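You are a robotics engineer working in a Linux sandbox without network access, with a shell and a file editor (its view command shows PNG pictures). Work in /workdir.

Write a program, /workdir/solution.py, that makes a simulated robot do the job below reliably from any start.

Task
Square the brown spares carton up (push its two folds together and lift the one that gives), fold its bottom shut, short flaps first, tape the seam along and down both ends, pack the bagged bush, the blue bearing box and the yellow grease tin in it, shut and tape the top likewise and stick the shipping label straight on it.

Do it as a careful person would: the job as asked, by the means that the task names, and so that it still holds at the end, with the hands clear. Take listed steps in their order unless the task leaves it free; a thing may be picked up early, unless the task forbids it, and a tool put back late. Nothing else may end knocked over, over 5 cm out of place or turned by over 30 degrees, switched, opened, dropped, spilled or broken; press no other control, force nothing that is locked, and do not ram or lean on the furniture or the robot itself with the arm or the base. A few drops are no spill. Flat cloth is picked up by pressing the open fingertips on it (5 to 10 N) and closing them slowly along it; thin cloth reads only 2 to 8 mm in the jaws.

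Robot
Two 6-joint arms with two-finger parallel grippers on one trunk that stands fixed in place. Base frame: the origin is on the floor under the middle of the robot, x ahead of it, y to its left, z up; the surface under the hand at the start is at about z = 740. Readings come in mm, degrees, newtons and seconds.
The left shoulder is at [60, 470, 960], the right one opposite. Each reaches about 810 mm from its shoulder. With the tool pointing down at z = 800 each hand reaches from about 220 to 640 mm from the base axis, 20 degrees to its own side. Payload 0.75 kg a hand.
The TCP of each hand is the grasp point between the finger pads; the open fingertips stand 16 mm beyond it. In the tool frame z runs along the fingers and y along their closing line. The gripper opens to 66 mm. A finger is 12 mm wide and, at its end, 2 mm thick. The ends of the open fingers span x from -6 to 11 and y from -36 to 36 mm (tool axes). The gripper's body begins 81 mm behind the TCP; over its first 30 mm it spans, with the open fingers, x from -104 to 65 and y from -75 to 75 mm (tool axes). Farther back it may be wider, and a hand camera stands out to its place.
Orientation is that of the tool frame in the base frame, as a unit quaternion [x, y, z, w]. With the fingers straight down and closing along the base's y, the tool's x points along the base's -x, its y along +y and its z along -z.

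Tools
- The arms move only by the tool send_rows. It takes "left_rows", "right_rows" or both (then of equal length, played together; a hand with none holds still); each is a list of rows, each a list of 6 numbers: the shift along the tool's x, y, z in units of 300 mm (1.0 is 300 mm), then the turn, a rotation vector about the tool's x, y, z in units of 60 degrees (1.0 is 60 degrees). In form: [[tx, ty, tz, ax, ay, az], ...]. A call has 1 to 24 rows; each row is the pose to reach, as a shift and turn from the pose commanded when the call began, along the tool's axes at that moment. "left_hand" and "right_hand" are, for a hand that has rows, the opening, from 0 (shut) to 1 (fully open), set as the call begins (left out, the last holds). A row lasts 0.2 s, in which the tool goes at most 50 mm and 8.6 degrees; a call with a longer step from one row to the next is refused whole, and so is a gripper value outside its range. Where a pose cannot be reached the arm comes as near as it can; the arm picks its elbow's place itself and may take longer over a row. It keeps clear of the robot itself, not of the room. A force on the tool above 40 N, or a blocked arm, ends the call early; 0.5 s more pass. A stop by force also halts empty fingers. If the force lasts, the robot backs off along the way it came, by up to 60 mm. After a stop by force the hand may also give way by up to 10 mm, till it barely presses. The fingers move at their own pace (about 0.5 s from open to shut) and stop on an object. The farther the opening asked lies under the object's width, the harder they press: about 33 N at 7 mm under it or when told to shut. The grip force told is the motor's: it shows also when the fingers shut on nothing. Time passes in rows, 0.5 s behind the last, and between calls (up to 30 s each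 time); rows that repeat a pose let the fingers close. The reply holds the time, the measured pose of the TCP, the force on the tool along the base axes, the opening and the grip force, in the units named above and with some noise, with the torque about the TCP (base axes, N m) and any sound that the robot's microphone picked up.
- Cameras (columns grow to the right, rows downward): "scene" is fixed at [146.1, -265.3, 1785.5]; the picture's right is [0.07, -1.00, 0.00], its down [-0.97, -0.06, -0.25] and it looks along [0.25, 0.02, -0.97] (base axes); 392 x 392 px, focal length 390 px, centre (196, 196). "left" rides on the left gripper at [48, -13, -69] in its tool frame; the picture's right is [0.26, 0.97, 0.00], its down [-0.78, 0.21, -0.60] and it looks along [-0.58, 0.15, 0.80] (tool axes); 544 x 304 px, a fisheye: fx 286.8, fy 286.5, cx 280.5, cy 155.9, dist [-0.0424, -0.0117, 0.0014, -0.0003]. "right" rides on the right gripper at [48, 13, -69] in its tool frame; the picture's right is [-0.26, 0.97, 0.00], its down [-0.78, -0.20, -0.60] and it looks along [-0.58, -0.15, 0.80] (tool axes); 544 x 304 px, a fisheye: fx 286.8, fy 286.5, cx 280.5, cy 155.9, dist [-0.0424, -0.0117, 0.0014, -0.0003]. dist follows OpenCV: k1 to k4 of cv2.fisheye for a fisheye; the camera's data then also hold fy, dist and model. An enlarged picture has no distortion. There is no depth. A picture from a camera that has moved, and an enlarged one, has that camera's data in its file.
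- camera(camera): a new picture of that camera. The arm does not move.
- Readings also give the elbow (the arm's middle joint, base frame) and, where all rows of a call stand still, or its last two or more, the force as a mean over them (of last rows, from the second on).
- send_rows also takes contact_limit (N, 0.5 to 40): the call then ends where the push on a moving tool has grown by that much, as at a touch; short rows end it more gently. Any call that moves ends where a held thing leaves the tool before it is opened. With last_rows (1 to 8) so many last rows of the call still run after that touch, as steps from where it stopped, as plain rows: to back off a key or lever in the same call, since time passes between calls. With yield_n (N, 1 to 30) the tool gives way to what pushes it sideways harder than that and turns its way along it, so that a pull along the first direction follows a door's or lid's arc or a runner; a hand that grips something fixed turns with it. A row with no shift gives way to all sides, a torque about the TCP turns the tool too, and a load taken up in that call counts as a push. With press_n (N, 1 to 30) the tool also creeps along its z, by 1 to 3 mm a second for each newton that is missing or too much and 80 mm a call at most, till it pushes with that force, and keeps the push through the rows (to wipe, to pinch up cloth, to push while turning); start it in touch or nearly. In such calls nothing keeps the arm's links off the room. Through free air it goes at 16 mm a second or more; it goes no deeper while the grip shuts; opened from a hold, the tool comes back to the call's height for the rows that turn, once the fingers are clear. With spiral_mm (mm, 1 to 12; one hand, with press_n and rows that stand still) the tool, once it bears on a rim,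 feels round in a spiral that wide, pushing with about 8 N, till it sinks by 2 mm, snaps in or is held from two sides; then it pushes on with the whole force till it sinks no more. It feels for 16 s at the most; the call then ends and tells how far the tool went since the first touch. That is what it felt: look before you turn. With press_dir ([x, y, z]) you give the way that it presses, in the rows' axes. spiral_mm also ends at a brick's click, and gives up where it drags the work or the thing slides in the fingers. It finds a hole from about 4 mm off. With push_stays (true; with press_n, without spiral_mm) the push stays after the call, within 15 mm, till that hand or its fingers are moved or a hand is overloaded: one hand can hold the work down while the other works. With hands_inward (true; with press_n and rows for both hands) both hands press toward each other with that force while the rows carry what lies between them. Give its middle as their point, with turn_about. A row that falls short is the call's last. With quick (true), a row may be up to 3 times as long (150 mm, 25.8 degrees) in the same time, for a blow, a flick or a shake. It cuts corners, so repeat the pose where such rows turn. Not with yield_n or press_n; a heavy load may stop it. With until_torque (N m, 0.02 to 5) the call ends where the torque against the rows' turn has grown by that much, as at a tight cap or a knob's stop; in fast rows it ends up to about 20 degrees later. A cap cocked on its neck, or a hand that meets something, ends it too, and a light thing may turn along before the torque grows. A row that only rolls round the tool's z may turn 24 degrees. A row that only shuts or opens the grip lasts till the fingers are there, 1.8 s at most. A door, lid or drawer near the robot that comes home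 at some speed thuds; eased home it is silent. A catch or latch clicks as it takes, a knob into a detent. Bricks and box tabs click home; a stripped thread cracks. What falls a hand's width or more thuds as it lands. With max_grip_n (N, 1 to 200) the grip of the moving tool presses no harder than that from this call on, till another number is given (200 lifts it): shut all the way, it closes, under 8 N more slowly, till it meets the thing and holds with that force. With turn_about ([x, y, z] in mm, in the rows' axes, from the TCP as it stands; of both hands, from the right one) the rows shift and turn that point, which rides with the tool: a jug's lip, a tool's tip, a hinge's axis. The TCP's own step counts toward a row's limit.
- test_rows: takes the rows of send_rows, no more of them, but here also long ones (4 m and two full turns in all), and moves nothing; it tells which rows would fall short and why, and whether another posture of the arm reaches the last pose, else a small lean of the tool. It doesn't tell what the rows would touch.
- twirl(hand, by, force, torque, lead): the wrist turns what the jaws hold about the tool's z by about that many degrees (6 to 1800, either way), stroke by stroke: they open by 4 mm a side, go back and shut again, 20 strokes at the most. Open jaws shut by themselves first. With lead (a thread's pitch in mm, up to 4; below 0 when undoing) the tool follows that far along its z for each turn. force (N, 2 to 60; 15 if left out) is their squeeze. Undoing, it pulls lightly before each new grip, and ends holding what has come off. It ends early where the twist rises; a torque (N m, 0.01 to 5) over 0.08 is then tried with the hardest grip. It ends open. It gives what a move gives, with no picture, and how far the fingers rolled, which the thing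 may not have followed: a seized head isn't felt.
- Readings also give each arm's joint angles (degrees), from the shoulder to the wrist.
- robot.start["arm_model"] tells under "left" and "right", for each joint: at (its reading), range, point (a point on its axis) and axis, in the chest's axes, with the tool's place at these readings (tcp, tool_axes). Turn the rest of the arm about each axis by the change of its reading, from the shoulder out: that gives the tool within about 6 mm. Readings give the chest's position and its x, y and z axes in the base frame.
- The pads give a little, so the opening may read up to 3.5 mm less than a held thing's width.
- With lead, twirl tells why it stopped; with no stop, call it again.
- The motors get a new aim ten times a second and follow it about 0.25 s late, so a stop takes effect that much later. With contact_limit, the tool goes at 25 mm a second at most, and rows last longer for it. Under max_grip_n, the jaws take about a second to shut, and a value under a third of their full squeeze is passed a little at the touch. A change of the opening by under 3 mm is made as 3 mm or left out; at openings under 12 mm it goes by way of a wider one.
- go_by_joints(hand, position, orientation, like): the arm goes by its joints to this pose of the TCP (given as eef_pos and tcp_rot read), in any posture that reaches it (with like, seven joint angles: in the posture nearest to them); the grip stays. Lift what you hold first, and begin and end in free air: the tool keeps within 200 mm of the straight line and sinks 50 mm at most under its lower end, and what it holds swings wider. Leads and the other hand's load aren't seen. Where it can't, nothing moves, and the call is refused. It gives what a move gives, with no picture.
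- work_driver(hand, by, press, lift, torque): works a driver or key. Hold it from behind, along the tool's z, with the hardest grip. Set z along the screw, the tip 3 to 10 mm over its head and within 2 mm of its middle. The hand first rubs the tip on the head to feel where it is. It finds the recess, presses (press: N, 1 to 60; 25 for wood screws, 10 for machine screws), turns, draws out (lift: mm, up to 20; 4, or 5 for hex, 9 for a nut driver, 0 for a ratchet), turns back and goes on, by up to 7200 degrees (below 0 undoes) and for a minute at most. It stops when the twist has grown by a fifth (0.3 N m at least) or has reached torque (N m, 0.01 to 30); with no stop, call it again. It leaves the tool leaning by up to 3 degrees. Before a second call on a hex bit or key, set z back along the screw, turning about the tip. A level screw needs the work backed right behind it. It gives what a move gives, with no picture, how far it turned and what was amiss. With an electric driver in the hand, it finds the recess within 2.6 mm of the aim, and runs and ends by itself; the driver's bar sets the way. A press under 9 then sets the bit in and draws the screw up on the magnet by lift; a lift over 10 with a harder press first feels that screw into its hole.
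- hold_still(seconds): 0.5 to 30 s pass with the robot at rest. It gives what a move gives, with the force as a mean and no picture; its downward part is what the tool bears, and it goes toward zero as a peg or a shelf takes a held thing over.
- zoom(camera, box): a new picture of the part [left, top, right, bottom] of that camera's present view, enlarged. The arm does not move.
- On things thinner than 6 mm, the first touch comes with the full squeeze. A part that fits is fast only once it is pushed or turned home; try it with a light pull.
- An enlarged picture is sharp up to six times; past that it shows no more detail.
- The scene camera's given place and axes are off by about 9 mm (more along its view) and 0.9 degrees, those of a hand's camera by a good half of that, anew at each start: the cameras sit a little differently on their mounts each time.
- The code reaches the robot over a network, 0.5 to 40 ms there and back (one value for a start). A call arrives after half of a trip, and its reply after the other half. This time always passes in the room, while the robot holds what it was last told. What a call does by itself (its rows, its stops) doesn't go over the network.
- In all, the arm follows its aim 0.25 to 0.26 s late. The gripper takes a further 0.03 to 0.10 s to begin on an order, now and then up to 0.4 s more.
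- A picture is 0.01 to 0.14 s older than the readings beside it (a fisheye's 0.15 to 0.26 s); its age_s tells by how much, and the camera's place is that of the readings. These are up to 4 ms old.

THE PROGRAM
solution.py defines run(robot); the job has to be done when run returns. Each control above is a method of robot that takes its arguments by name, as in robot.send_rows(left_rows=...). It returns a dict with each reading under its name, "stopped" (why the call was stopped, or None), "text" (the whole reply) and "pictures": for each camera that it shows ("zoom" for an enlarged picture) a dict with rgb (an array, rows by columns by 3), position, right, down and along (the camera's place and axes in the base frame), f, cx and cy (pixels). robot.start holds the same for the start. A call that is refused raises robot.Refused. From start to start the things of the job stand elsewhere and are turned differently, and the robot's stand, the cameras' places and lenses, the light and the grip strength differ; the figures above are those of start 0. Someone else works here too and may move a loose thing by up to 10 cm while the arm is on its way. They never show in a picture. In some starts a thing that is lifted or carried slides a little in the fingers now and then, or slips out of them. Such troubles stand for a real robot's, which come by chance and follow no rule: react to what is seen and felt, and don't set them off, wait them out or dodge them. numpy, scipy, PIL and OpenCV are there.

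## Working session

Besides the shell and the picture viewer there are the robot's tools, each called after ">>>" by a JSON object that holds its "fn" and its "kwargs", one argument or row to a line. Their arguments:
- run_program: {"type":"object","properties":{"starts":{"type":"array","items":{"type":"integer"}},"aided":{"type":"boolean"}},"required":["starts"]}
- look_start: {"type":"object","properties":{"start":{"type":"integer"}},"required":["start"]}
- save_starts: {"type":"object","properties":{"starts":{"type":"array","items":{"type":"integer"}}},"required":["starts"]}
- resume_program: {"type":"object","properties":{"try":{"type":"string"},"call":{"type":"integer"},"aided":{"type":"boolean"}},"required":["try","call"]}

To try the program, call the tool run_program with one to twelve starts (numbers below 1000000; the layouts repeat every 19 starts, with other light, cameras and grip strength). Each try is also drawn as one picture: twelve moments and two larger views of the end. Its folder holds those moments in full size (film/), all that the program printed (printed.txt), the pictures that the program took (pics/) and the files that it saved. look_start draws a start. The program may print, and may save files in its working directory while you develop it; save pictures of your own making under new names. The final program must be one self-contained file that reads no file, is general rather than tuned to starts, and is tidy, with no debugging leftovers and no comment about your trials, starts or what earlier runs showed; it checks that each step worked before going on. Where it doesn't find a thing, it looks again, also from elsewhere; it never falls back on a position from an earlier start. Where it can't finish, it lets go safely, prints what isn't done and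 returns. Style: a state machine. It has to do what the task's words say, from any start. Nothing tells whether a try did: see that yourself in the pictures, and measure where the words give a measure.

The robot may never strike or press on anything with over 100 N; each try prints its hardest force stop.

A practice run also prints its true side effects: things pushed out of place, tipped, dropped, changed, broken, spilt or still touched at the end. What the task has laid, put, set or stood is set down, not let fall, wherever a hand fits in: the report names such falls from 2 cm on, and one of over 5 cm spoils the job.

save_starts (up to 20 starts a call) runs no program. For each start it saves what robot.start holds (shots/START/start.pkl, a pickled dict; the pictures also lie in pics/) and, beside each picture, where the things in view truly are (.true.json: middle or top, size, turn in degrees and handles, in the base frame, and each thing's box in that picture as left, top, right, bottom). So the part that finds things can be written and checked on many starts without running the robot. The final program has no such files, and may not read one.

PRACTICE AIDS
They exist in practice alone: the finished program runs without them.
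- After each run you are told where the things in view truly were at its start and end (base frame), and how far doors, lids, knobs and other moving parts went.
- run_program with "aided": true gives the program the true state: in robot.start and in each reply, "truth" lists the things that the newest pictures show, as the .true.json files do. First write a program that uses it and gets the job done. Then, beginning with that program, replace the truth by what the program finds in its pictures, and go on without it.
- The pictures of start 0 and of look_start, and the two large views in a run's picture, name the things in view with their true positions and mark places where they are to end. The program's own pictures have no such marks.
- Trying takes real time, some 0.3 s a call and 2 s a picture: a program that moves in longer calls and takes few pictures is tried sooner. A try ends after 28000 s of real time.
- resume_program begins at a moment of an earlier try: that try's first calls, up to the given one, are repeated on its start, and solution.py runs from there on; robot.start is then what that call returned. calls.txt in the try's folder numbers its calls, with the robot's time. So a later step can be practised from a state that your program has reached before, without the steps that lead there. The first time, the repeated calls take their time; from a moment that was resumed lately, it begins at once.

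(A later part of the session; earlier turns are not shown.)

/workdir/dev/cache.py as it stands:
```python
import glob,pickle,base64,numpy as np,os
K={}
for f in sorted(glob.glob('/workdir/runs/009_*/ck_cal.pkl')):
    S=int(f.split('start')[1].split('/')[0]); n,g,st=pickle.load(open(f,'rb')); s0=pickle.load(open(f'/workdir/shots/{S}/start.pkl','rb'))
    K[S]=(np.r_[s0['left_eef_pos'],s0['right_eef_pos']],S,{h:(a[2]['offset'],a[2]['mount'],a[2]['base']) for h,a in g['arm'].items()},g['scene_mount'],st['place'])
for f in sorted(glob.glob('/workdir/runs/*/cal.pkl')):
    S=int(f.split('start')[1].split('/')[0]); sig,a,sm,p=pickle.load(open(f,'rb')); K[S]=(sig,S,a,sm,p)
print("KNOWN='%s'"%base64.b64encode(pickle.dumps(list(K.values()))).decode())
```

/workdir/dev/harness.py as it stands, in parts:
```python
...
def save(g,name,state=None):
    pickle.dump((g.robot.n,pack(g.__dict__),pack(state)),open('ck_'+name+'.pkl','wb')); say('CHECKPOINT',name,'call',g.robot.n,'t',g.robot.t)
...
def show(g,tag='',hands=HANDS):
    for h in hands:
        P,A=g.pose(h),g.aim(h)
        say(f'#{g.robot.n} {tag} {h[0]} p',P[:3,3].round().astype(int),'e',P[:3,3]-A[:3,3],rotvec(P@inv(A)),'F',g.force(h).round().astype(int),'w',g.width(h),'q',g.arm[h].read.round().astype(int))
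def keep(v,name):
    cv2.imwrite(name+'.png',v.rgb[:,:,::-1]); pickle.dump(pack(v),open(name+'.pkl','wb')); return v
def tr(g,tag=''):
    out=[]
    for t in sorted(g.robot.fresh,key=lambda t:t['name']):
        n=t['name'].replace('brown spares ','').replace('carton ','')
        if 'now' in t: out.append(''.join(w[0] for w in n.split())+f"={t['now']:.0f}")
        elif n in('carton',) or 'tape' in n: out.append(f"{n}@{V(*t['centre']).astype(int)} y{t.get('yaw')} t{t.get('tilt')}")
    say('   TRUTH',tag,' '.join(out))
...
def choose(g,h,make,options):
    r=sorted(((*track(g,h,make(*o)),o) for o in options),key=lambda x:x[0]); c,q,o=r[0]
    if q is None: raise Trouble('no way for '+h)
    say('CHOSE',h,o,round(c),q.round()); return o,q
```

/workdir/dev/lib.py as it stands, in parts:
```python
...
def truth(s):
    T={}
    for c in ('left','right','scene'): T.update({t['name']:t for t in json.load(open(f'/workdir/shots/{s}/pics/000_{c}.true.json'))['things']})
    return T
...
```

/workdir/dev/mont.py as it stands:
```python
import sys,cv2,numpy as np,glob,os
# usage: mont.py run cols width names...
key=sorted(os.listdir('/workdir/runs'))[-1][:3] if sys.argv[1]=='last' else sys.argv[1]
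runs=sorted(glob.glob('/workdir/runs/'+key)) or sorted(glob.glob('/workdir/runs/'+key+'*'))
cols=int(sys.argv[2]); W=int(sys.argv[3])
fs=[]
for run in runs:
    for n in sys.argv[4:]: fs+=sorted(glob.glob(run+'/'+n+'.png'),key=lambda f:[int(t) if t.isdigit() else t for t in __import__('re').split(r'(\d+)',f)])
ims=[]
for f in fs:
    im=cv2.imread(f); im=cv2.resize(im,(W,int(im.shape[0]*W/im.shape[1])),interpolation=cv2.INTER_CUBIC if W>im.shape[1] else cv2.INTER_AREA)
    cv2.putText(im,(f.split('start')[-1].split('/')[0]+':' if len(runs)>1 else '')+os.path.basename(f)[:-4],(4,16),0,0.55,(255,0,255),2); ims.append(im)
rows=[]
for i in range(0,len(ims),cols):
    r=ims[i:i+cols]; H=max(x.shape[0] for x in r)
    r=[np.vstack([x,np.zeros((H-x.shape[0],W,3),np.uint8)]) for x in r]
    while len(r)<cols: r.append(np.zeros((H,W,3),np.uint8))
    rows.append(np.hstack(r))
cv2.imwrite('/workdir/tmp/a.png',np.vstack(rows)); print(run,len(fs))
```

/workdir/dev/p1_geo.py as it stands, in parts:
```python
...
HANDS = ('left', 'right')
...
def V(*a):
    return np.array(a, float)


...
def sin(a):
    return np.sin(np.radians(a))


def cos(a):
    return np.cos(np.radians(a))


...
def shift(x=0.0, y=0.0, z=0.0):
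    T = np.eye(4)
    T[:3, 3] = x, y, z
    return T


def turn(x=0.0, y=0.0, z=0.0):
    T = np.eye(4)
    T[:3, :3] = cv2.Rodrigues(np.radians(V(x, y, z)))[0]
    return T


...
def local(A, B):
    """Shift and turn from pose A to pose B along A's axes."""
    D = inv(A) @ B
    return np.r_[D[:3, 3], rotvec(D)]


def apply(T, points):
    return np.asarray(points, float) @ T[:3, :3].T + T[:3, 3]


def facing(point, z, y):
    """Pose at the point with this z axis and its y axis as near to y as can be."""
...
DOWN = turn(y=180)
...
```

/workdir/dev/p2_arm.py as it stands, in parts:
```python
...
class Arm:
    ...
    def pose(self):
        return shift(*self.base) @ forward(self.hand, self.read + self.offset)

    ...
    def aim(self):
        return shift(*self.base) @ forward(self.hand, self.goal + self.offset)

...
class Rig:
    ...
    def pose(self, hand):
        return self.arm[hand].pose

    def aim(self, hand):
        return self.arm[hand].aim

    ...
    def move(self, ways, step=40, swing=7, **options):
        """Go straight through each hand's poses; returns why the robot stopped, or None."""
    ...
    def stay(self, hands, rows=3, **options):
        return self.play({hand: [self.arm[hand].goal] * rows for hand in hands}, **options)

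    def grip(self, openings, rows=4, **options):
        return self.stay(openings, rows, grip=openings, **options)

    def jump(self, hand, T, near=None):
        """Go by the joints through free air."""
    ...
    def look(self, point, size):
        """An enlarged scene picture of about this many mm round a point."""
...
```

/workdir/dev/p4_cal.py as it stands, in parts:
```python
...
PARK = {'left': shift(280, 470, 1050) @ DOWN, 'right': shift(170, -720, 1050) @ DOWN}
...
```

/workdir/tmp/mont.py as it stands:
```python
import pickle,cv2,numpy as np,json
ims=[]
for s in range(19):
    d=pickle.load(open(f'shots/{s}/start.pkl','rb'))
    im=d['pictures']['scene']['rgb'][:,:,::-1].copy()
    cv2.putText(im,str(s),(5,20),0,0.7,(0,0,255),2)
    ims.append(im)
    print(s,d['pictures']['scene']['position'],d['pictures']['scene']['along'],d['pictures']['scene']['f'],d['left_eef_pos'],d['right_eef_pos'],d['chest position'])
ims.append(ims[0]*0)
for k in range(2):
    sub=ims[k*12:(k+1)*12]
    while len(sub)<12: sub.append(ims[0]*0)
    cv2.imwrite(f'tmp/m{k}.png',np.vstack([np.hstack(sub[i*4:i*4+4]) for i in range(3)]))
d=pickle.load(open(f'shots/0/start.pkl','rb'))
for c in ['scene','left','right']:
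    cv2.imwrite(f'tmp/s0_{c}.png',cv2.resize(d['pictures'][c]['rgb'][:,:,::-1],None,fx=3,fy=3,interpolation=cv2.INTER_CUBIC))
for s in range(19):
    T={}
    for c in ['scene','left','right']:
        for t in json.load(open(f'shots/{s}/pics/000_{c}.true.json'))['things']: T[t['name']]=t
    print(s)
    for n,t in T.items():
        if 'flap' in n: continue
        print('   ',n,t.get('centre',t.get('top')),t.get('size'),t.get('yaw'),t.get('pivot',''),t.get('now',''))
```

View /workdir/tmp/a.png

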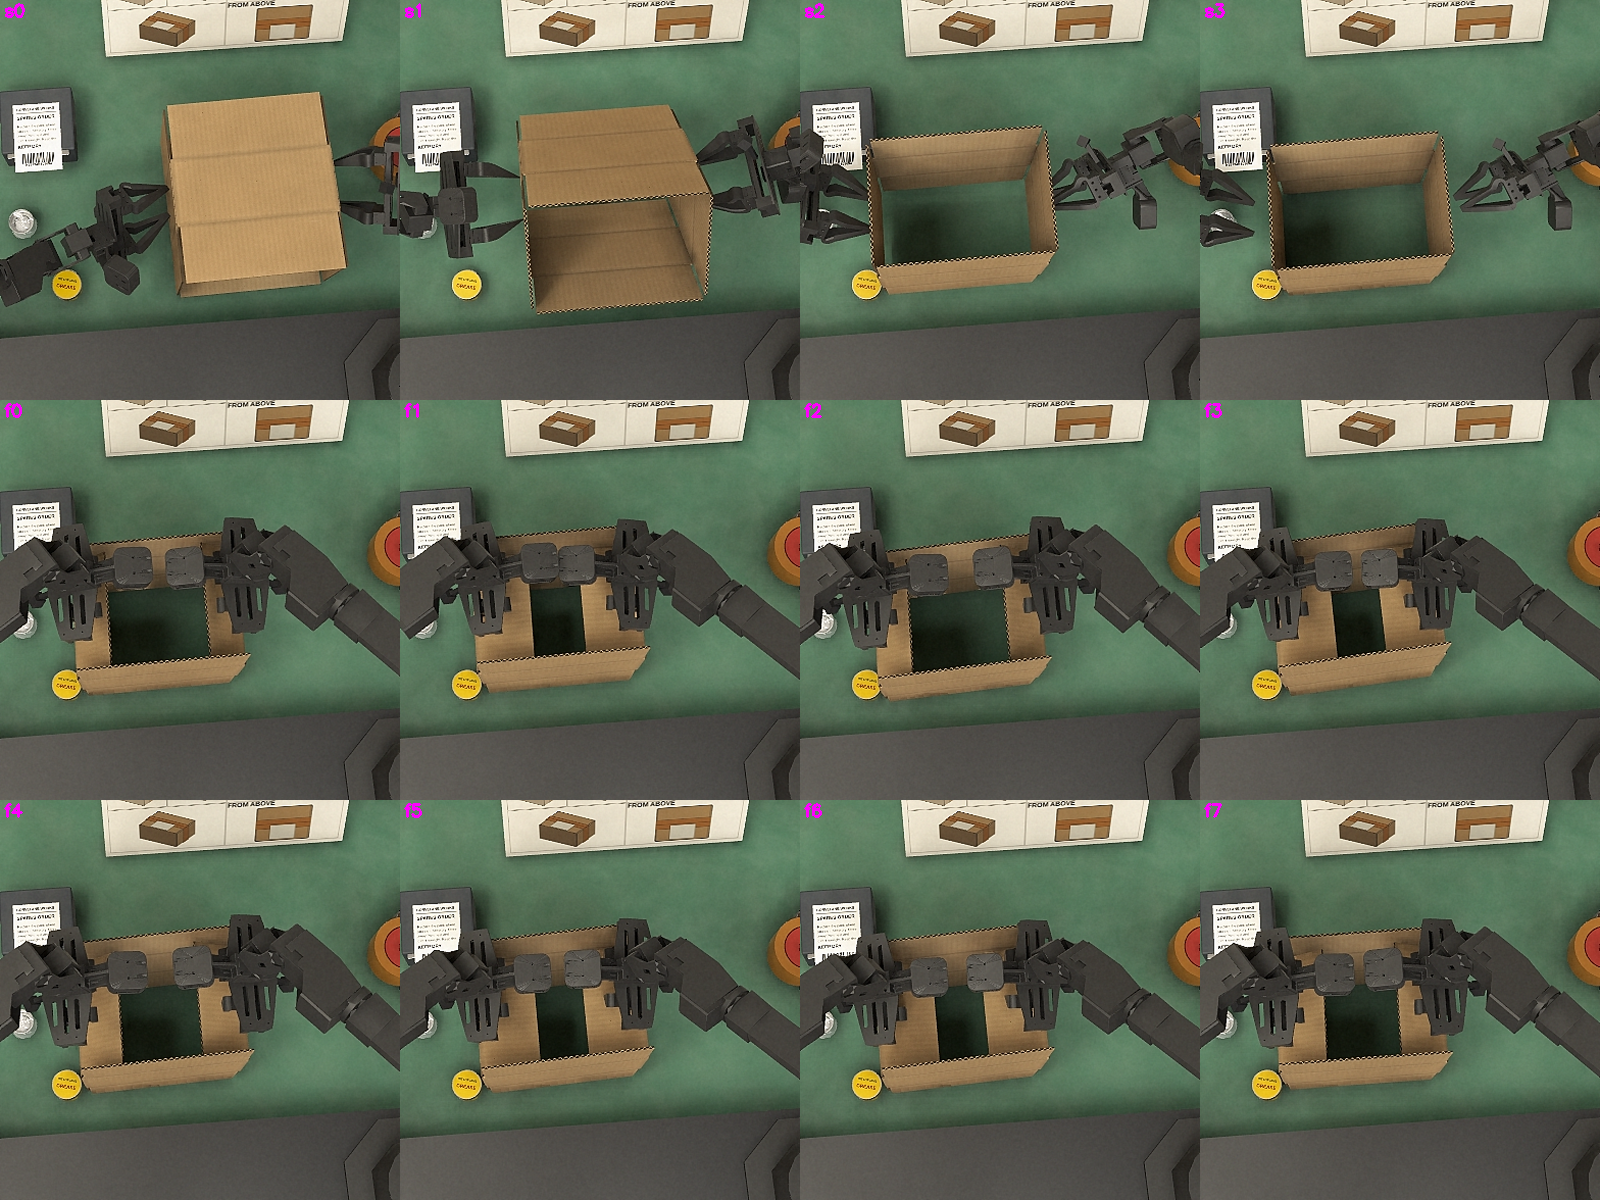

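```bash
cd /workdir; cat dev/e4.py; cat dev/mk.sh dev/rep.sh dev/dry.py; ls runs/022_start13 runs/*/ck_*
```

```text
def phi(g,F,name=None):
    v=g.look(F[:3,3]+V(0,-40,60),560); t={t['name']:t for t in g.robot.fresh}
    if name: keep(v,name)
    l=t.get('brown spares carton left wall'); b=t.get('brown spares carton back wall')
    return (l and (l['now'],l['centre']), b and (b['now'],b['centre']))
def square(g,F):
    def L(y,z,a): return F@shift(0,y,z)@turn(x=-a)@turn(z=-90)@DOWN@shift(x=2)@TIP
    def R(y,z,a): return F@shift(0,y,z)@turn(x=a)@DOWN@shift(x=-3,y=30)@TIP   # outer fingertip
    def corner(h): return apply(inv(F)@g.pose(h),V(-2,0,16) if h=='left' else V(3,-30,16))
    def st(tag,*a): say('  ',tag,corner('left'),corner('right'),g.force('left').round(),g.force('right').round(),g.width('right'),*a)
    g.jump('left',L(140,150,20)); g.jump('right',R(-310,150,15))
    g.move({'left':L(130,30,22),'right':R(-302,30,15)},grip={'left':36,'right':60})
    yA=120; aL=23; aR=15
    g.move({'left':L(yA+5,10*sin(aL)+10,aL),'right':R(yA-424,10,aR)})
    g.move({'left':L(yA+5,10*sin(aL)-2,aL),'right':R(yA-424,5,aR)},step=4); zl=corner('left')[2]; zr=5; st('down')
    g.move({'left':L(yA+5,zl-1,aL),'right':R(yA-399,zr,aR)},step=4,push={'left':V(0,0,-6)}); st('contact')
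    yA=corner('left')[1]; yC=corner('right')[1]
    g.move({'left':[L(yA,zl-1,aL)]*4,'right':R(yC,zr,aR)},push={'left':V(0,-8,-6),'right':V(0,8,0)})
    g.move({'left':L(yA,zl-1,aL),'right':R(yC+3,zr+60,aR)},step=6); st('lifted',phi(g,F,'a0'))
    for Fq in (12,15,18,21,24,27):
        g.stay(HANDS,2,push={'left':V(0,-Fq,-6),'right':V(0,Fq,-Fq*0.15)}); st(Fq)
        if corner('left')[1]-corner('right')[1]<yA-yC-11: break
    yB=yC+170
    def arc(p,d=0):
        a=np.interp(p,[25,60,110,150],[15,30,30,17]); h=60*sin(a)
        z=170*sin(p)+7.4-h
        edge=-170*cos(p)-3.7*sin(p)+(h-3.7)*sin(a)/cos(a)
        wall=-(z-3.7)*cos(p)/sin(p)-3.7/sin(p)
        return R(yB-d+min(edge,wall),z,a)
    g.move({'left':[L(yA,zl-1,aL)]*2,'right':arc(27)},push={'left':V(0,-5,-6),'right':V(0,5,-1)}); st('27',phi(g,F,'a27'))
    g.move({'left':L(yA,zl+2,aL),'right':[arc(p) for p in np.linspace(27,45,4)[1:]]},step=15,push={'left':V(0,-2,0),'right':V(0,2,0)}); st(45,phi(g,F,'a45'))
    d=100
    g.move({'left':L(yA-d,zl+4,33),'right':arc(45,d)},step=12); st('shifted',phi(g,F,'a46'))
    g.move({'left':L(yA-d,zl+4,33),'right':[arc(p,d) for p in np.linspace(45,80,6)[1:]]},step=15,push={'left':V(0,-3,0),'right':V(0,3,0)}); st(80,phi(g,F,'a80'))
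    g.stay(HANDS,push={'right':V(0,4,-8)})
    g.move({'left':[L(yA-d+40,60,33),L(yA+100,250,10)]},push={'left':V(0,0,0)},step=20); st('alone',phi(g,F,'a81'))
    save(g,'alone',dict(F=F,yB=yB,d=d))
    p0=80
    for p1,back in ((110,60),(130,70),(150,80)):
        g.move({'right':[arc(p,d) for p in np.linspace(p0,100,4)]},step=15,push={'right':V(0,3,-6)})
        g.move({'right':[arc(p,d) for p in np.linspace(100,p1,7)[1:]]},step=15,push={'right':V(0,2,-3)}); st(p1,phi(g,F,f'b{p1}'))
        g.move({'right':[arc(p,d) for p in np.linspace(p1,80,8)[1:]]},step=15,push={'right':V(0,2,-3)}); st('back',phi(g,F,f'b{p1+1}'))
        if p1>120:
            g.move({'right':[shift(0,-25,15)@arc(80,d)]},step=15,push={'right':V(0,0,0)}); st('rel',phi(g,F,f'b{p1+2}'))
            g.move({'right':[arc(80,d)]},step=10)
def guntruth(g):
    t=g.robot.truth['red tape gun']; return shift(*t['centre'])@turn(z=t['yaw'])@shift(38,10)
def gunat(p,lean):
    T=np.eye(4); T[:3,:3]=np.column_stack([-Z,-Y,-X]); return shift(*p)@turn(x=-lean)@T@shift(-104,60)
def gun(g,F):
    for h in HANDS: g.jump(h,PARK[h])
    g.look(V(449,-566,780),380); G=guntruth(g); tilt=35
    H=shift(-86,-27,-6)@turn(y=-tilt)@DOWN
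    g.jump('right',G@H@shift(z=-120)); g.move({'right':G@H@shift(z=-40)},grip={'right':50}); g.move({'right':G@H},step=10); show(g,'at',['right'])
    g.grip({'right':0},6); show(g,'shut',['right']); tr(g)
    g.move({'right':shift(z=40)@G@H},step=8); g.move({'right':shift(z=200)@G@H},step=20);show(g,'lift',['right']); g.see('right'); tr(g)
    def L(y,z,a): return F@shift(-60,y,z)@turn(x=-a)@turn(z=-90)@DOWN@shift(x=2)@TIP
    g.jump('left',L(90,150,40)); g.move({'left':L(90,22,40)}); g.move({'left':L(90,14,40)},step=4,push={'left':V(0,0,-8)})
    def go(p,lean,step=15,**k):
        g.move({'right':gunat(p,lean)@H},step=step,swing=5,**k); g.stay(['right'],2); 
        say('#',g.robot.n,p,lean,'roller',apply(g.pose('right')@inv(H),V(104,-60,0)),'F',g.force('right'),'T',g.reading['right_torque'],'w',g.width('right'))
    def pic(n): keep(g.see('left'),'h%d'%n); tr(g)
    go((420,-330,880),0,25); pic(0); say(g.robot.truth['red tape gun'])
    save(g,'held',dict(F=F,G=G,H=H))
    go((420,-330,785),0)
    for z in (775,770,766,762,759): go((420,-330,z),0,4)
    pic(1); go((420,-290,759),0,8); pic(2); go((420,-220,759),0,8); pic(3); go((420,-170,759),0,8); keep(zoomat(g,'left',V(420,-200,780),250),'h4')
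    save(g,'laid',dict(F=F,G=G,H=H))
    go((420,-170,800),0,8); keep(zoomat(g,'left',V(420,-200,780),250),'h5')
    go((420,-170,850),0,8); keep(zoomat(g,'left',V(420,-200,800),250),'h6')
    keep(g.look(V(420,-250,780),380),'h7'); tr(g); say(g.robot.text)
def main(g,st):
    x,y,yaw=calibrated(g); F=shift(x,y,TABLE)@turn(z=yaw)
    (gun if g.S==7 else square)(g,F)
#!/bin/bash
# mk.sh exp.py [checkpoint.pkl ...]
cd /workdir; cat dev/p[0-9]_*.py dev/harness.py > solution.py; X=$1; shift
echo "CK=[" >> solution.py; for c in "$@"; do echo "'$(base64 -w0 $c)'," >> solution.py; done; echo "]" >> solution.py
python3 dev/cache.py >> solution.py; cat $X >> solution.py; python3 -m py_compile solution.py
#!/bin/bash
cd /workdir; N=$(ls runs | tail -1 | cut -c1-3); date; for R in runs/${N}_*; do echo == $R; cat $R/log.txt | cut -c1-${CUT:-220}; done; [ -n "$1" ] && python3 dev/mont.py last "$@"
# dry.py [start] : run solution.py against a kinematic mock
import sys,pickle,base64,os,numpy as np
os.chdir('/workdir/tmp'); ns={'__name__':'x'}; exec(compile(open('/workdir/solution.py').read(),'solution.py','exec'),ns); globals().update({k:v for k,v in ns.items() if k!='__name__'})
S=int(sys.argv[1]); st=pickle.load(open(f'/workdir/shots/{S}/start.pkl','rb'))
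import json
TR={}
for c in ('left','right','scene'): TR.update({t['name']:t for t in json.load(open(f'/workdir/shots/{S}/pics/000_{c}.true.json'))['things']})
class Mock:
    class Refused(Exception): pass
    def __init__(s):
        s.start=dict(st,truth=list(TR.values())); s.t=0
        if CK:
            c=pickle.loads(base64.b64decode(CK[int(sys.argv[2]) if len(sys.argv)>2 else 0])); s.start.update(c[1]['reading']); s.q={h:c[1]['arm'][h][2]['sent'].copy() for h in HANDS}
        else: s.q={h:np.delete(V(*st[h+'_joint angles']),2) for h in HANDS}
        s.worst={h:(999,None) for h in HANDS}; s.n=0
    def rep(s,**k):
        r={'t':s.t,'stopped':None,'text':'','pictures':dict(st['pictures'],zoom=st['pictures']['scene'])}; s.n+=1
        for h in HANDS:
            r[h+'_joint angles']=np.insert(s.q[h]+sag(s.q[h]),2,0).tolist(); r[h+'_force']=[0,0,0]; r[h+'_torque']=[0,0,0]; r[h+'_grip_width']=20; r[h+'_eef_pos']=forward(h,s.q[h])[:3,3]
        return r
    def send_rows(s,**k):
        for h in HANDS:
            if h+'_rows' in k:
                T0=forward(h,s.q[h]); n=len(k[h+'_rows'])
                for r in k[h+'_rows']:
                    q=min(inverse(h,T0@small(V(*r)*np.repeat([300,60],3))),key=lambda q:np.abs(q-s.q[h]).sum())
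                    if np.abs(q-s.q[h]).max()>22: print('  BIG STEP',s.n,h,s.q[h].round(),q.round())
                    s.q[h]=q
        s.t+=0.2*n+0.5; return s.rep()
    def go_by_joints(s,hand,like,**k): s.q[hand]=np.delete(V(*like),2); s.t+=2.5; return s.rep()
    def __getattr__(s,k): return lambda **kw:s.rep()
m=Mock(); ns['run'](m); ns['LOG'].close(); L=open('log.txt').read().splitlines()
print('\n'.join(l[:170] for l in L if 'TRUTH' not in l and (len(sys.argv)>3 or not l.startswith(('#','  '))or 'File' in l))); print('t',round(m.t),'calls',m.n)
runs/006_start13/ck_down.pkl
runs/006_start13/ck_sq.pkl
runs/007_start13/ck_sq.pkl
runs/008_start13/ck_gave.pkl
runs/008_start13/ck_lift.pkl
runs/008_start7/ck_lift.pkl
runs/009_start10/ck_cal.pkl
runs/009_start15/ck_cal.pkl
runs/009_start7/ck_cal.pkl
runs/012_start13/ck_rel.pkl
runs/012_start13/ck_sq.pkl
runs/012_start15/ck_rel.pkl
runs/012_start15/ck_sq.pkl
runs/013_start13/ck_alone.pkl
runs/014_start13/ck_alone.pkl
runs/014_start7/ck_held.pkl
runs/014_start7/ck_laid.pkl
runs/015_start13/ck_alone.pkl
runs/015_start13/ck_sq.pkl
runs/017_start13/ck_alone.pkl
runs/017_start15/ck_alone.pkl
runs/018_start13/ck_sq.pkl
runs/019_start13/ck_sq.pkl
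runs/020_start15/ck_sq.pkl
runs/022_start13/ck_deep.pkl
runs/022_start13/ck_stood.pkl

runs/022_start13:
calls.txt
ck_deep.pkl
ck_stood.pkl
f0.pkl
f0.png
f1.pkl
f1.png
f2.pkl
f2.png
f3.pkl
f3.png
f4.pkl
f4.png
f5.pkl
f5.png
f6.pkl
f6.png
f7.pkl
f7.png
film
film.png
log.txt
pics
printed.txt
s0.pkl
s0.png
s1.pkl
s1.png
s2.pkl
s2.png
s3.pkl
s3.png
solution.py
```

```bash
cd /workdir; cat > dev/e8.py <<'EOF'
SIDE={'left':1,'right':-1}
def pic(g,name,p=(340,-140,900),size=520):
    keep(g.look(V(*p),size),name); tr(g,name)
def shortpose(h,S,top,b,r,lean):
    s=SIDE[h]; n=V(0,s*cos(b),sin(b)); p=V(0,s*(120-r*sin(b)),top+r*cos(b))+3.7*n
    u=V(0,-s*sin(lean),-cos(lean))
    return S@facing(p+V(0,s*5*max(cos(b),0),0),u,-s*X)@shift(-3,0,-16)
def shorts(g,S,top):
    for h in HANDS:
        o,q=choose(g,h,lambda:[shift(z=50)@shortpose(h,S,top,-15,72,15)]+[shortpose(h,S,top,b,65,15) for b in (-15,45,90,140)],[()]); g.jump(h,shift(z=50)@shortpose(h,S,top,-15,72,15),q)
    g.move({h:shortpose(h,S,top,-15,72,15) for h in HANDS},grip={h:30 for h in HANDS})
    def go(b0,b1): g.move({h:[shortpose(h,S,top,b,np.interp(b,[0,90,135],[70,62,62]),np.interp(b,[90,135],[15,5])) for b in np.linspace(b0,b1,int(abs(b1-b0)/12)+2)[1:]] for h in HANDS},step=12); show(g,b1)
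    go(-15,90); pic(g,'f0'); go(90,120); pic(g,'f1'); go(120,138); pic(g,'f2'); go(138,60); pic(g,'f3')
    g.move({h:shift(0,SIDE[h]*60,130)@g.aim(h) for h in HANDS}); pic(g,'f4')
XS={'left':-1,'right':1}
def longpose(h,S,top,b,r,lean=45,f=1):
    s=SIDE[h]; k=XS[h]; n=V(k*cos(b),0,sin(b)); p=V(k*(85-r*sin(b)),s*6,top+r*cos(b))+3.7*n
    return S@facing(p+V(k*6*max(cos(b),0),0,3*sin(b)),V(0,-s*sin(lean),-cos(lean)),f*s*X)@shift(-3,0,-16)
def holdpose(S,top,x,y,z,lean=30,f=1): return S@facing(V(x,y,top+3.7+z),V(0,-sin(lean),-cos(lean)),f*X)@shift(-3,0,-16)
def longs(g,S,top):
    F={}
    for h in HANDS:
        o,q=choose(g,h,lambda f:[shift(z=50)@longpose(h,S,top,-15,72,45,f)]+[longpose(h,S,top,b,70,45,f) for b in (-15,45,90)],[(1,)]); F[h]=o[0]; g.jump(h,shift(0,SIDE[h]*30,60)@longpose(h,S,top,-15,72,45,F[h]),q)
    g.move({h:longpose(h,S,top,-15,72,45,F[h]) for h in HANDS},grip={h:0 for h in HANDS})
    def go(b0,b1): g.move({h:[longpose(h,S,top,b,np.interp(b,[0,90],[72,66]),45,F[h]) for b in np.linspace(b0,b1,int(abs(b1-b0)/12)+2)[1:]] for h in HANDS},step=12); show(g,b1)
    go(-15,20); pic(g,'g0'); go(20,60); pic(g,'g1'); go(60,90); pic(g,'g2')
    g.stay(HANDS,3,push={'right':V(0,0,-8)}); show(g,'press')
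    g.move({'left':[longpose('left',S,top,b,66,45) for b in (70,50,30)]+[holdpose(S,top,-50,40,95,40),holdpose(S,top,-14,75,80)]},step=20)
    g.grip({'left':66}); pic(g,'g3')
    g.move({'left':[holdpose(S,top,-14,75,30),holdpose(S,top,0,75,3)]},step=10); show(g,'hold')
    g.stay(['left'],3,push={'left':V(0,0,-10)}); show(g,'hold'); pic(g,'g4')
    g.move({'right':shift(0,-80,100)@g.aim('right')},push={'right':V(0,0,0)}); show(g,'hold'); pic(g,'g5')
def guntruth(g):
    t=g.robot.truth['red tape gun']; return shift(*t['centre'])@turn(z=t['yaw'])@shift(38,10)
def gunat(p,lean):
    T=np.eye(4); T[:3,:3]=np.column_stack([-Z,-Y,-X]); return shift(*p)@turn(x=-lean)@T@shift(-104,60)
H=shift(-86,-27,-6)@turn(y=-35)@DOWN
def takegun(g):
    g.jump('right',PARK['right'])
    g.look(V(449,-566,780),380); G=guntruth(g)
    g.jump('right',G@H@shift(z=-120)); g.move({'right':G@H@shift(z=-40)},grip={'right':50}); g.move({'right':G@H},step=10); show(g,'at',['right'])
    g.grip({'right':0},6); show(g,'shut',['right']); tr(g)
    g.move({'right':shift(z=40)@G@H},step=8); g.move({'right':shift(z=200)@G@H},step=20);show(g,'lift',['right'])
    return G
def main(g,st):
    S=shift(335,-102,740)@turn(z=1)
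    shorts(g,S,183.6); save(g,'shorts',dict(S=S))
    longs(g,S,187.6); save(g,'longs',dict(S=S))
    G=takegun(g)
    g.move({'right':gunat(apply(S,V(0,-190,200)),0)@H},step=25,swing=5); pic(g,'g6'); save(g,'gun',dict(S=S,G=G))
EOF
dev/mk.sh dev/e8.py runs/022_start13/ck_stood.pkl && python3 dev/dry.py 13
```

```text
EXC
CHOSE left () 26 [ 54.  20.  65.   8.  81. 144.]
CHOSE right () 21 [ 30.  -7. 100.  12.  79. 118.]
CHECKPOINT shorts call 63 t 15.8
CHOSE left (1,) 14 [ 70.  18.  77.  20.  41. -29.]
CHOSE right (1,) 22 [ 29.  17.  78.  42.  66. -73.]
CHECKPOINT longs call 81 t 37.0
Traceback (most recent call last):
  File "solution.py", line 672, in run
  File "solution.py", line 757, in main
  File "solution.py", line 748, in takegun
  File "solution.py", line 742, in guntruth
KeyError: 'red tape gun'

t 40 calls 33
```

>>> {"fn": "resume_program", "kwargs": {
  "try": "022_start13",
  "call": 50,
  "aided": true
}}

```text
start 13: the program ran to its end; ended at 129 s after 42 calls; force stops 1, the hardest at 46 N; side effects: spares carton left bottom is still touched; spares gun is still touched; spares carton front bottom is still touched; picture: runs/023_start13/film.png
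truly, at the start (base frame, mm): brown spares carton middle [370.0, -145.0, 742.0], turned -90.0 degrees; bagged bush middle [369.0, 117.0, 760.0], turned 138.0 degrees; brown spares carton inside top [325.0, -145.0, 828.0], turned -90.0 degrees; blue bearing box middle [284.0, 238.0, 751.0], turned -159.0 degrees; yellow grease tin middle [261.0, 49.0, 755.0], turned -103.0 degrees; shipping label middle [500.0, 80.0, 815.0], turned -90.0 degrees; label feeder middle [526.0, 80.0, 777.0], turned -90.0 degrees; brown spares carton left bottom flap middle [280.0, -110.0, 749.0], turned to 0.0 degrees (shut 90.0, open 0.0); brown spares carton left wall middle [370.0, -110.0, 749.0], turned to 2.0 degrees (shut 90.0, open 0.0); brown spares carton front bottom flap middle [276.0, -145.0, 742.0], turned to 0.0 degrees (shut 90.0, open 0.0); brown spares carton left top flap middle [460.0, -110.0, 749.0], turned to 0.0 degrees (shut 90.0, open 0.0); brown spares carton back bottom flap middle [276.0, -315.0, 752.0], turned to 0.0 degrees (shut 90.0, open 0.0); brown spares carton back wall middle [370.0, -315.0, 752.0], turned to 178.0 degrees (shut 90.0, open 0.0); brown spares carton front top flap middle [464.0, -145.0, 742.0], turned to 0.0 degrees (shut 90.0, open 0.0); brown spares carton back top flap middle [464.0, -315.0, 752.0], turned to 0.0 degrees (shut 90.0, open 0.0)
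truly, at the end (base frame, mm): brown spares carton middle [250.0, -42.0, 876.0], turned -109.0 degrees; bagged bush middle [369.0, 117.0, 760.0], turned 138.0 degrees; brown spares carton inside top [332.0, -71.0, 921.0], turned -109.0 degrees; blue bearing box middle [284.0, 238.0, 751.0], turned -159.0 degrees; yellow grease tin middle [256.0, 51.0, 755.0], turned -100.0 degrees; shipping label middle [500.0, 80.0, 815.0], turned -90.0 degrees; brown spares carton left bottom flap middle [358.0, 5.0, 932.0], turned to 78.1 degrees (shut 90.0, open 0.0); red tape gun middle [343.0, -343.0, 1077.0], turned 16.0 degrees; brown spares carton front bottom flap middle [249.0, -41.0, 970.0], turned to -1.2 degrees (shut 90.0, open 0.0); brown spares carton back bottom flap middle [411.0, -97.0, 970.0], turned to 3.7 degrees (shut 90.0, open 0.0); brown spares carton left wall middle [372.0, 45.0, 876.0], turned to 90.3 degrees (shut 90.0, open 0.0); brown spares carton right bottom flap middle [303.0, -152.0, 949.0], turned to 53.5 degrees (shut 90.0, open 0.0); brown spares carton back wall middle [414.0, -98.0, 876.0], turned to 89.7 degrees (shut 90.0, open 0.0); brown spares carton left top flap middle [372.0, 45.0, 786.0], turned to 0.0 degrees (shut 90.0, open 0.0); brown spares carton right wall middle [292.0, -185.0, 876.0], turned to 90.3 degrees (shut 90.0, open 0.0); brown spares carton front top flap middle [250.0, -42.0, 783.0], turned to 1.1 degrees (shut 90.0, open 0.0)
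truly, parts that move: brown spares carton left bottom flap turns from 90 (shut) to 0 (open) degrees: 0 at the start, 0 to 101.7 on the way, 78.1 at the end; brown spares carton left wall turns from 90 (shut) to 0 (open) degrees: 2 at the start, 2 to 90.3 on the way, 90.3 at the end; brown spares carton front bottom flap turns from 90 (shut) to 0 (open) degrees: 0 at the start, -4.4 to 3.9 on the way, -1.2 at the end; brown spares carton left top flap turns from 90 (shut) to 0 (open) degrees: 0 at the start, 0 to 0 on the way, 0 at the end; brown spares carton back bottom flap turns from 90 (shut) to 0 (open) degrees: 0 at the start, 0 to 17.9 on the way, 3.7 at the end; brown spares carton back wall turns from 90 (shut) to 0 (open) degrees: 178 at the start, 89.7 to 178 on the way, 89.7 at the end; brown spares carton front top flap turns from 90 (shut) to 0 (open) degrees: 0 at the start, -0.4 to 2.9 on the way, 1.1 at the end; brown spares carton back top flap turns from 90 (shut) to 0 (open) degrees: 0 at the start, -0.6 to 17.2 on the way, 4.1 at the end
```

```bash
cd /workdir; dev/rep.sh 4 400 'f?' 'g?'
```

```text
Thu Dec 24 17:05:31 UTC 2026
== runs/023_start13
CHOSE left () 26 [ 54.  20.  65.   8.  81. 144.]
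CHOSE right () 21 [ 30.  -7. 100.  12.  79. 118.]
#54 90 l p [340 -36 949] e [6.4 1.2 7.2] [-0.8 -0.5  0.8] F [ 1 -1  4] w 29.7 q [ 59  38  56   7  70 149]
#54 90 r p [ 341 -170  946] e [ 5.2 -2.6  3.6] [-0.1 -0.8 -0.9] F [ 0 -4 11] w 30.2 q [ 42   7 105  12  57 126]
   TRUTH f0 carton@[ 245 -101  876] y-89.0 t90 bbf=0 btf=-1 bw=92 fbf=0 lbf=82 ltf=0 lw=88 rbf=85 rtf=-0 rw=88
#56 120 l p [347 -32 940] e [13.7 -0.1 29.1] [-3.  -2.2  1.3] F [-1  3 16] w 29.7 q [ 60  41  52   3  74 151]
#56 120 r p [ 351 -173  938] e [15.3 -1.4 27. ] [ 2.8 -3.7 -1.8] F [-4 -6 28] w 30.0 q [ 43   8 104   6  56 131]
   TRUTH f1 carton@[ 254 -100  876] y-89.0 t90 bbf=3 btf=6 bw=92 fbf=0 lbf=90 ltf=0 lw=88 rbf=93 rtf=-0 rw=88
#58 138 l p [349 -26 930] e [15.  -3.7 34.3] [-3.3 -3.3 -0.7] F [ 4 -3 21] w 29.4 q [ 60  42  52   1  76 149]
#58 138 r p [ 354 -177  928] e [17.1  4.9 32.4] [ 3.5 -4.7 -1.1] F [-3 -5 30] w 29.4 q [ 44  10 104   2  56 132]
   TRUTH f2 carton@[ 274 -100  876] y-89.0 t91 bbf=18 btf=17 bw=92 fbf=-4 lbf=102 ltf=0 lw=88 rbf=106 rtf=-0 rw=88
#60 60 l p [333 -27 974] e [-0.8 -0.5  0.4] [-0.1  0.   0.1] F [ 3 -4  1] w 30.0 q [ 59  35  56   7  74 149]
#60 60 r p [ 336 -177  975] e [-0.4  0.8  1. ] [0.1 0.  0.2] F [ 1  0 -2] w 30.0 q [ 41   4 103  12  63 126]
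   TRUTH f3 carton@[ 264 -102  876] y-89.0 t90 bbf=3 bw=91 fbf=-1 ftf=2 lbf=59 ltf=0 lw=89 rbf=64 rtf=-0 rw=89
   TRUTH f4 carton@[ 264 -102  876] y-89.0 t90 bbf=3 bw=91 fbf=-1 ftf=2 lbf=52 ltf=0 lw=89 rbf=64 rtf=-0 rw=89
CHECKPOINT shorts call 63 t 83.6
CHOSE left (1,) 14 [ 70.  18.  77.  20.  41. -29.]
CHOSE right (1,) 22 [ 29.  17.  78.  42.  66. -73.]
#67 20 l p [ 237  -95 1017] e [-27.5  -6.9   7.5] [-0.4  0.8 -2.3] F [-9  7  3] w 0.0 q [ 67  22  80  28  38 -40]
#67 20 r p [ 422 -130 1015] e [ 16.7 -13.7   4.9] [-0.1 -2.  -2.2] F [11  0  3] w 0.0 q [ 29  12  95  45  54 -81]
   TRUTH g0 carton@[ 246 -105  876] y-94.0 t90 bbf=4 btf=4 bw=90 fbf=4 ftf=2 lbf=52 lw=90 rbf=54 rtf=-0 rw=90
#69 60 l p [ 230 -111 1018] e [-73.5 -23.9  36.9] [-3.   1.9 -5.9] F [-23  20  18] w 0.0 q [ 67  24  77  34  38 -46]
#69 60 r p [ 415 -146 1016] e [ 49.1 -29.2  34.9] [ 3.  -6.1 -6.6] F [26 -3 20] w 0.0 q [ 28   6 104  51  46 -87]
   TRUTH g1 carton@[ 238 -121  876] y-94.0 t90 bbf=4 btf=3 bw=90 fbf=4 ftf=3 lbf=52 lw=90 rbf=54 rtf=-0 rw=90
  STOP #71 stopped in row 4 (right hand): the force on the tool passed its limit at 46 N (the readings are from after the stop); the commanded pose is now the measured one
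#71 90 l p [ 228 -117 1018] e [0. 0. 0.] [-0.  0. -0.] F [0 0 2] w 0.0 q [ 68  25  77  37  36 -49]
#71 90 r p [ 417 -147 1017] e [0. 0. 0.] [ 0.  0. -0.] F [0 1 3] w 0.0 q [ 28   5 106  54  44 -89]
   TRUTH g2 carton@[ 239 -127  876] y-92.0 t90 bbf=4 btf=6 bw=90 fbf=4 ftf=1 lbf=52 lw=90 rbf=54 rtf=-0 rw=90
#73 press l p [ 226 -117 1020] e [-2.1  0.6  2.5] [ 0.2 -0.1 -0.2] F [ 0 -1 -1] w 0.0 q [ 68  25  77  36  37 -49]
#73 press r p [ 418 -148 1017] e [ 0.4 -1.1 -0.2] [-0.7 -0.2  0.2] F [1 1 4] w 0.0 q [ 28   5 106  53  44 -89]
   TRUTH g3 carton@[259 -63 876] y-115.0 t90 bbf=4 btf=4 bw=90 fbf=1 ftf=-0 lbf=52 ltf=0 lw=90 rbf=54 rw=90
#77 hold l p [331 -24 969] e [-2.3 -2.  19. ] [-1.3 -0.5 -0.1] F [-1 -1  4] w 65.8 q [ 56  25  78  20  50 -43]
#77 hold r p [ 416 -148 1016] e [-0.6 -0.5 -0.9] [-1.  -0.6  0.7] F [1 1 1] w 0.0 q [ 28   5 106  52  44 -89]
#78 hold l p [331 -19 956] e [-2.2  2.2  6.7] [-0.1  0.2  0.2] F [-1 -1  8] w 65.8 q [ 56  26  79  20  49 -43]
#78 hold r p [ 416 -148 1016] e [-0.6 -0.5 -0.9] [-1.  -0.6  0.7] F [0 0 0] w 0.0 q [ 28   5 106  52  44 -89]
   TRUTH g4 carton@[250 -42 876] y-109.0 t90 bbf=4 btf=4 bw=90 fbf=-1 ftf=1 lbf=78 ltf=0 lw=90 rbf=54 rw=90
#80 hold l p [332 -20 957] e [-2.   1.9  7.3] [-0.2  0.2  0.3] F [-1  0  8] w 65.8 q [ 56  26  79  20  49 -43]
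#80 hold r p [ 417 -229 1124] e [ 0.  -1.8  7.3] [-0.3 -1.2  0.2] F [-1  0 -2] w 0.0 q [ 16  -5  97  46  65 -82]
   TRUTH g5 carton@[250 -42 876] y-109.0 t90 bbf=4 btf=4 bw=90 fbf=-1 ftf=1 lbf=78 ltf=0 lw=90 rbf=54 rw=90
CHECKPOINT longs call 81 t 107.9
#86 at r p [ 364 -569  764] e [ 0.2 -1.   0.8] [-0.5  0.1 -0.1] F [-1  0  2] w 50.1 q [ -31   20  147  124   25 -162]
#87 shut r p [ 365 -569  764] e [ 1.  -0.6  0.5] [-0.4 -0.   0.1] F [-3  2  3] w 21.8 q [ -31   21  147  124   26 -162]
   TRUTH  bbf=4 btf=4 bw=90 fbf=-1 lbf=78 ltf=0 lw=90 rbf=54 rtf=-0 rw=90 red tape gun@[ 410 -546  769] y10.0 t0
#89 lift r p [ 362 -567  958] e [-2.6  1.8 -5.4] [-0.1  0.7  0.5] F [ 2  0 -6] w 21.8 q [-31 -19 137  34  39 -63]
   TRUTH g6 carton@[250 -42 876] y-109.0 t90 bbf=4 bw=90 fbf=-1 ftf=1 lbf=78 ltf=0 lw=90 rbf=54 rw=90 red tape gun@[ 343 -343 1077] y17.0 t91
CHECKPOINT gun call 92 t 129.1
/workdir/runs/023_start13 12
```

View /workdir/tmp/a.png

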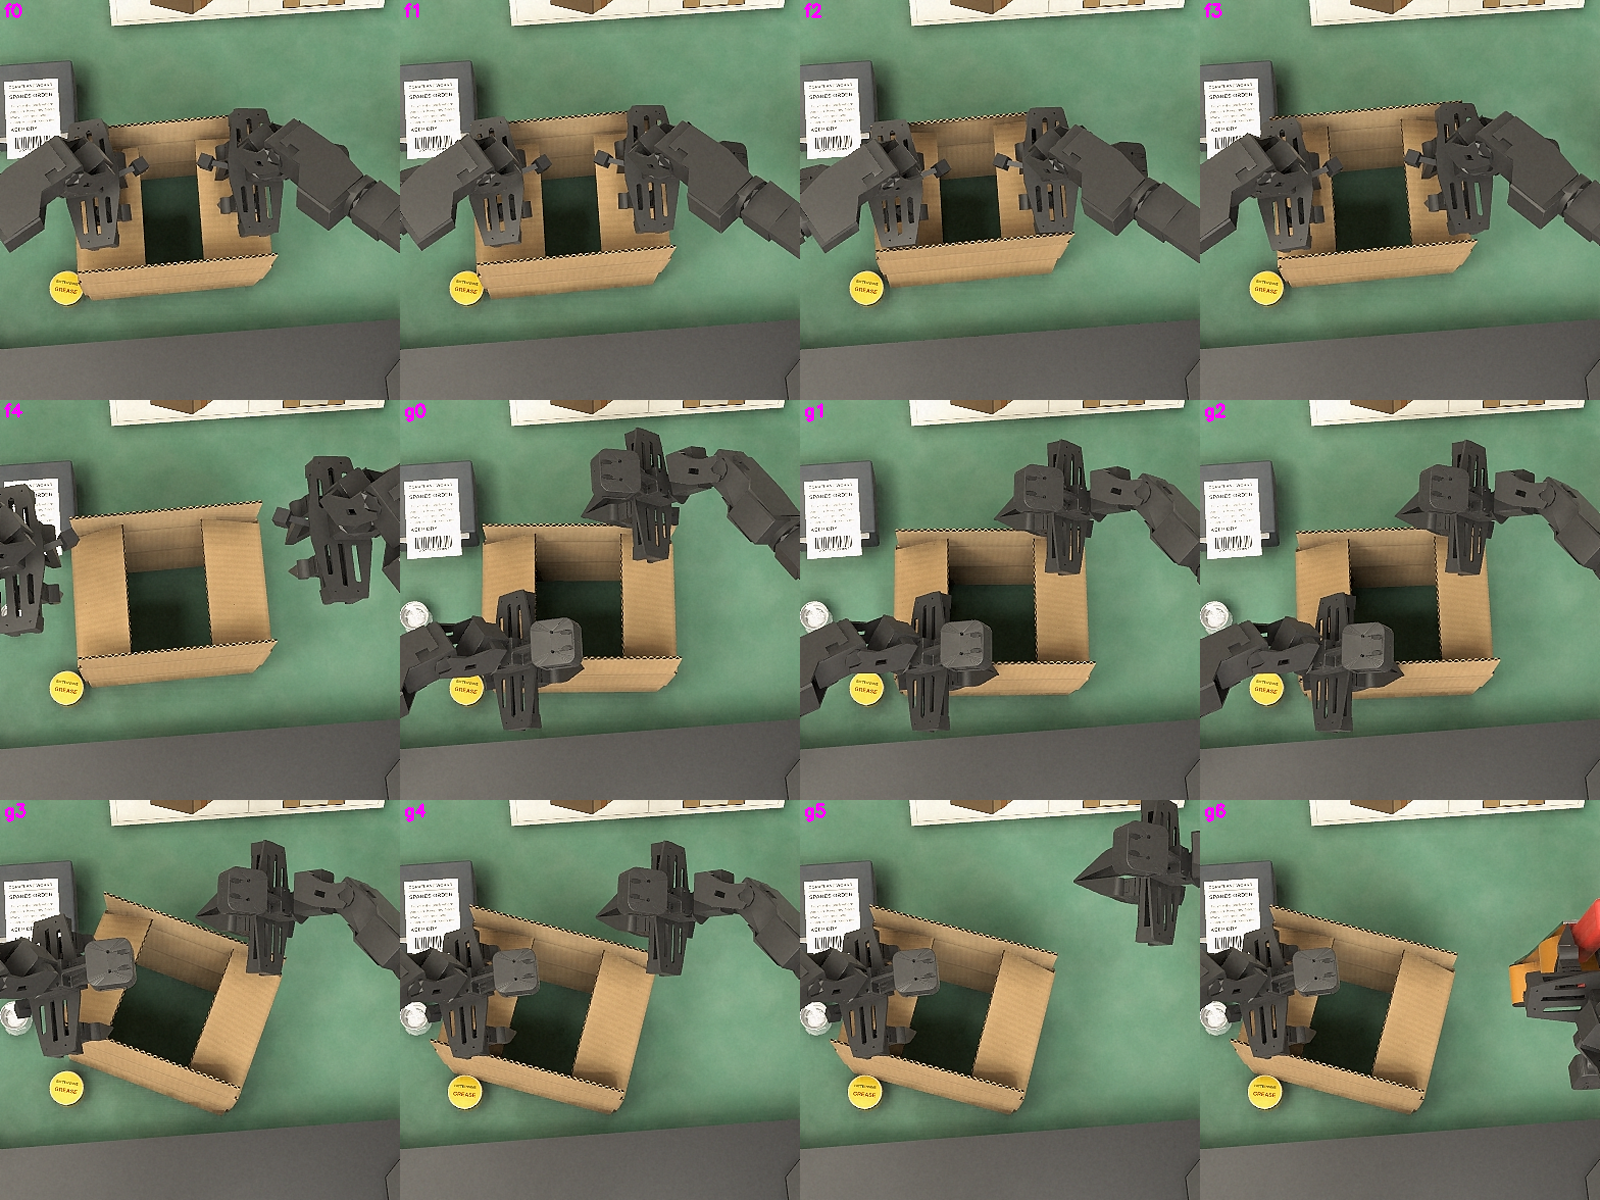

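```bash
cd /workdir; python3 - <<'EOF'
s=open('dev/p2_arm.py').read()
s=s.replace('''    def grip(self, openings''','''    def settle(self, hands, within=1.5, tries=2):
        """Take up what the soft joints still lack."""
        for _ in range(tries):
            late = [hand for hand in hands if norm(local(self.pose(hand), self.aim(hand))[:3]) > within]
            if not late:
                break
            for arm in (self.arm[hand] for hand in late):
                lack = arm.goal - arm.read
                arm.way = np.where(np.abs(lack) > 0.15, np.sign(lack), arm.way)
                arm.trim = np.clip(arm.trim + 0.8 * lack, -3, 3)
            self.stay(late, 2)

    def grip(self, openings''')
open('dev/p2_arm.py','w').write(s)
s=open('dev/e8.py').read()
a=s.index("    def go(b0,b1): g.move({h:[shortpose"); b=s.index("XS=")
s=s[:a]+'''    def go(b0,b1,F=4.5):
        stop=g.move({h:[shortpose(h,S,top,b,np.interp(b,[0,90,135],[70,66,66]),np.interp(b,[90,135],[15,3])) for b in np.linspace(b0,b1,int(abs(b1-b0)/12)+2)[1:]] for h in HANDS},step=12,push={h:-F*(S[:3,:3]@V(0,SIDE[h]*cos(b1),sin(b1))) for h in HANDS}); show(g,b1)
    go(-15,10,3); go(10,50); go(50,90); g.settle(HANDS); show(g,'set'); pic(g,'f0'); go(90,112); pic(g,'f1'); go(112,130); pic(g,'f2'); save(g,'deep',dict(S=S)); go(130,140); pic(g,'f3'); go(140,148); pic(g,'f4')
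    for h in HANDS: g.arm[h].trim*=0
    go(148,80,0)
    g.move({h:[shift(z=90)@g.aim(h),shift(0,SIDE[h]*60,130)@g.aim(h)] for h in HANDS}); pic(g,'f5')
'''+s[b:]
s=s.replace("S=shift(335,-102,740)","S=shift(332,-103,740)").replace("""    longs(g,S,187.6); save""","""    return
    longs(g,S,187.6); save""")
open('dev/e8.py','w').write(s)
EOF
dev/mk.sh dev/e8.py runs/022_start13/ck_stood.pkl && python3 dev/dry.py 13
```

```text
CHOSE left () 26 [ 54.  19.  65.   8.  81. 145.]
CHOSE right () 21 [ 30.  -7. 100.  12.  79. 118.]
CHECKPOINT deep call 63 t 14.800000000000002
CHECKPOINT shorts call 70 t 20.6
t 21 calls 20
```

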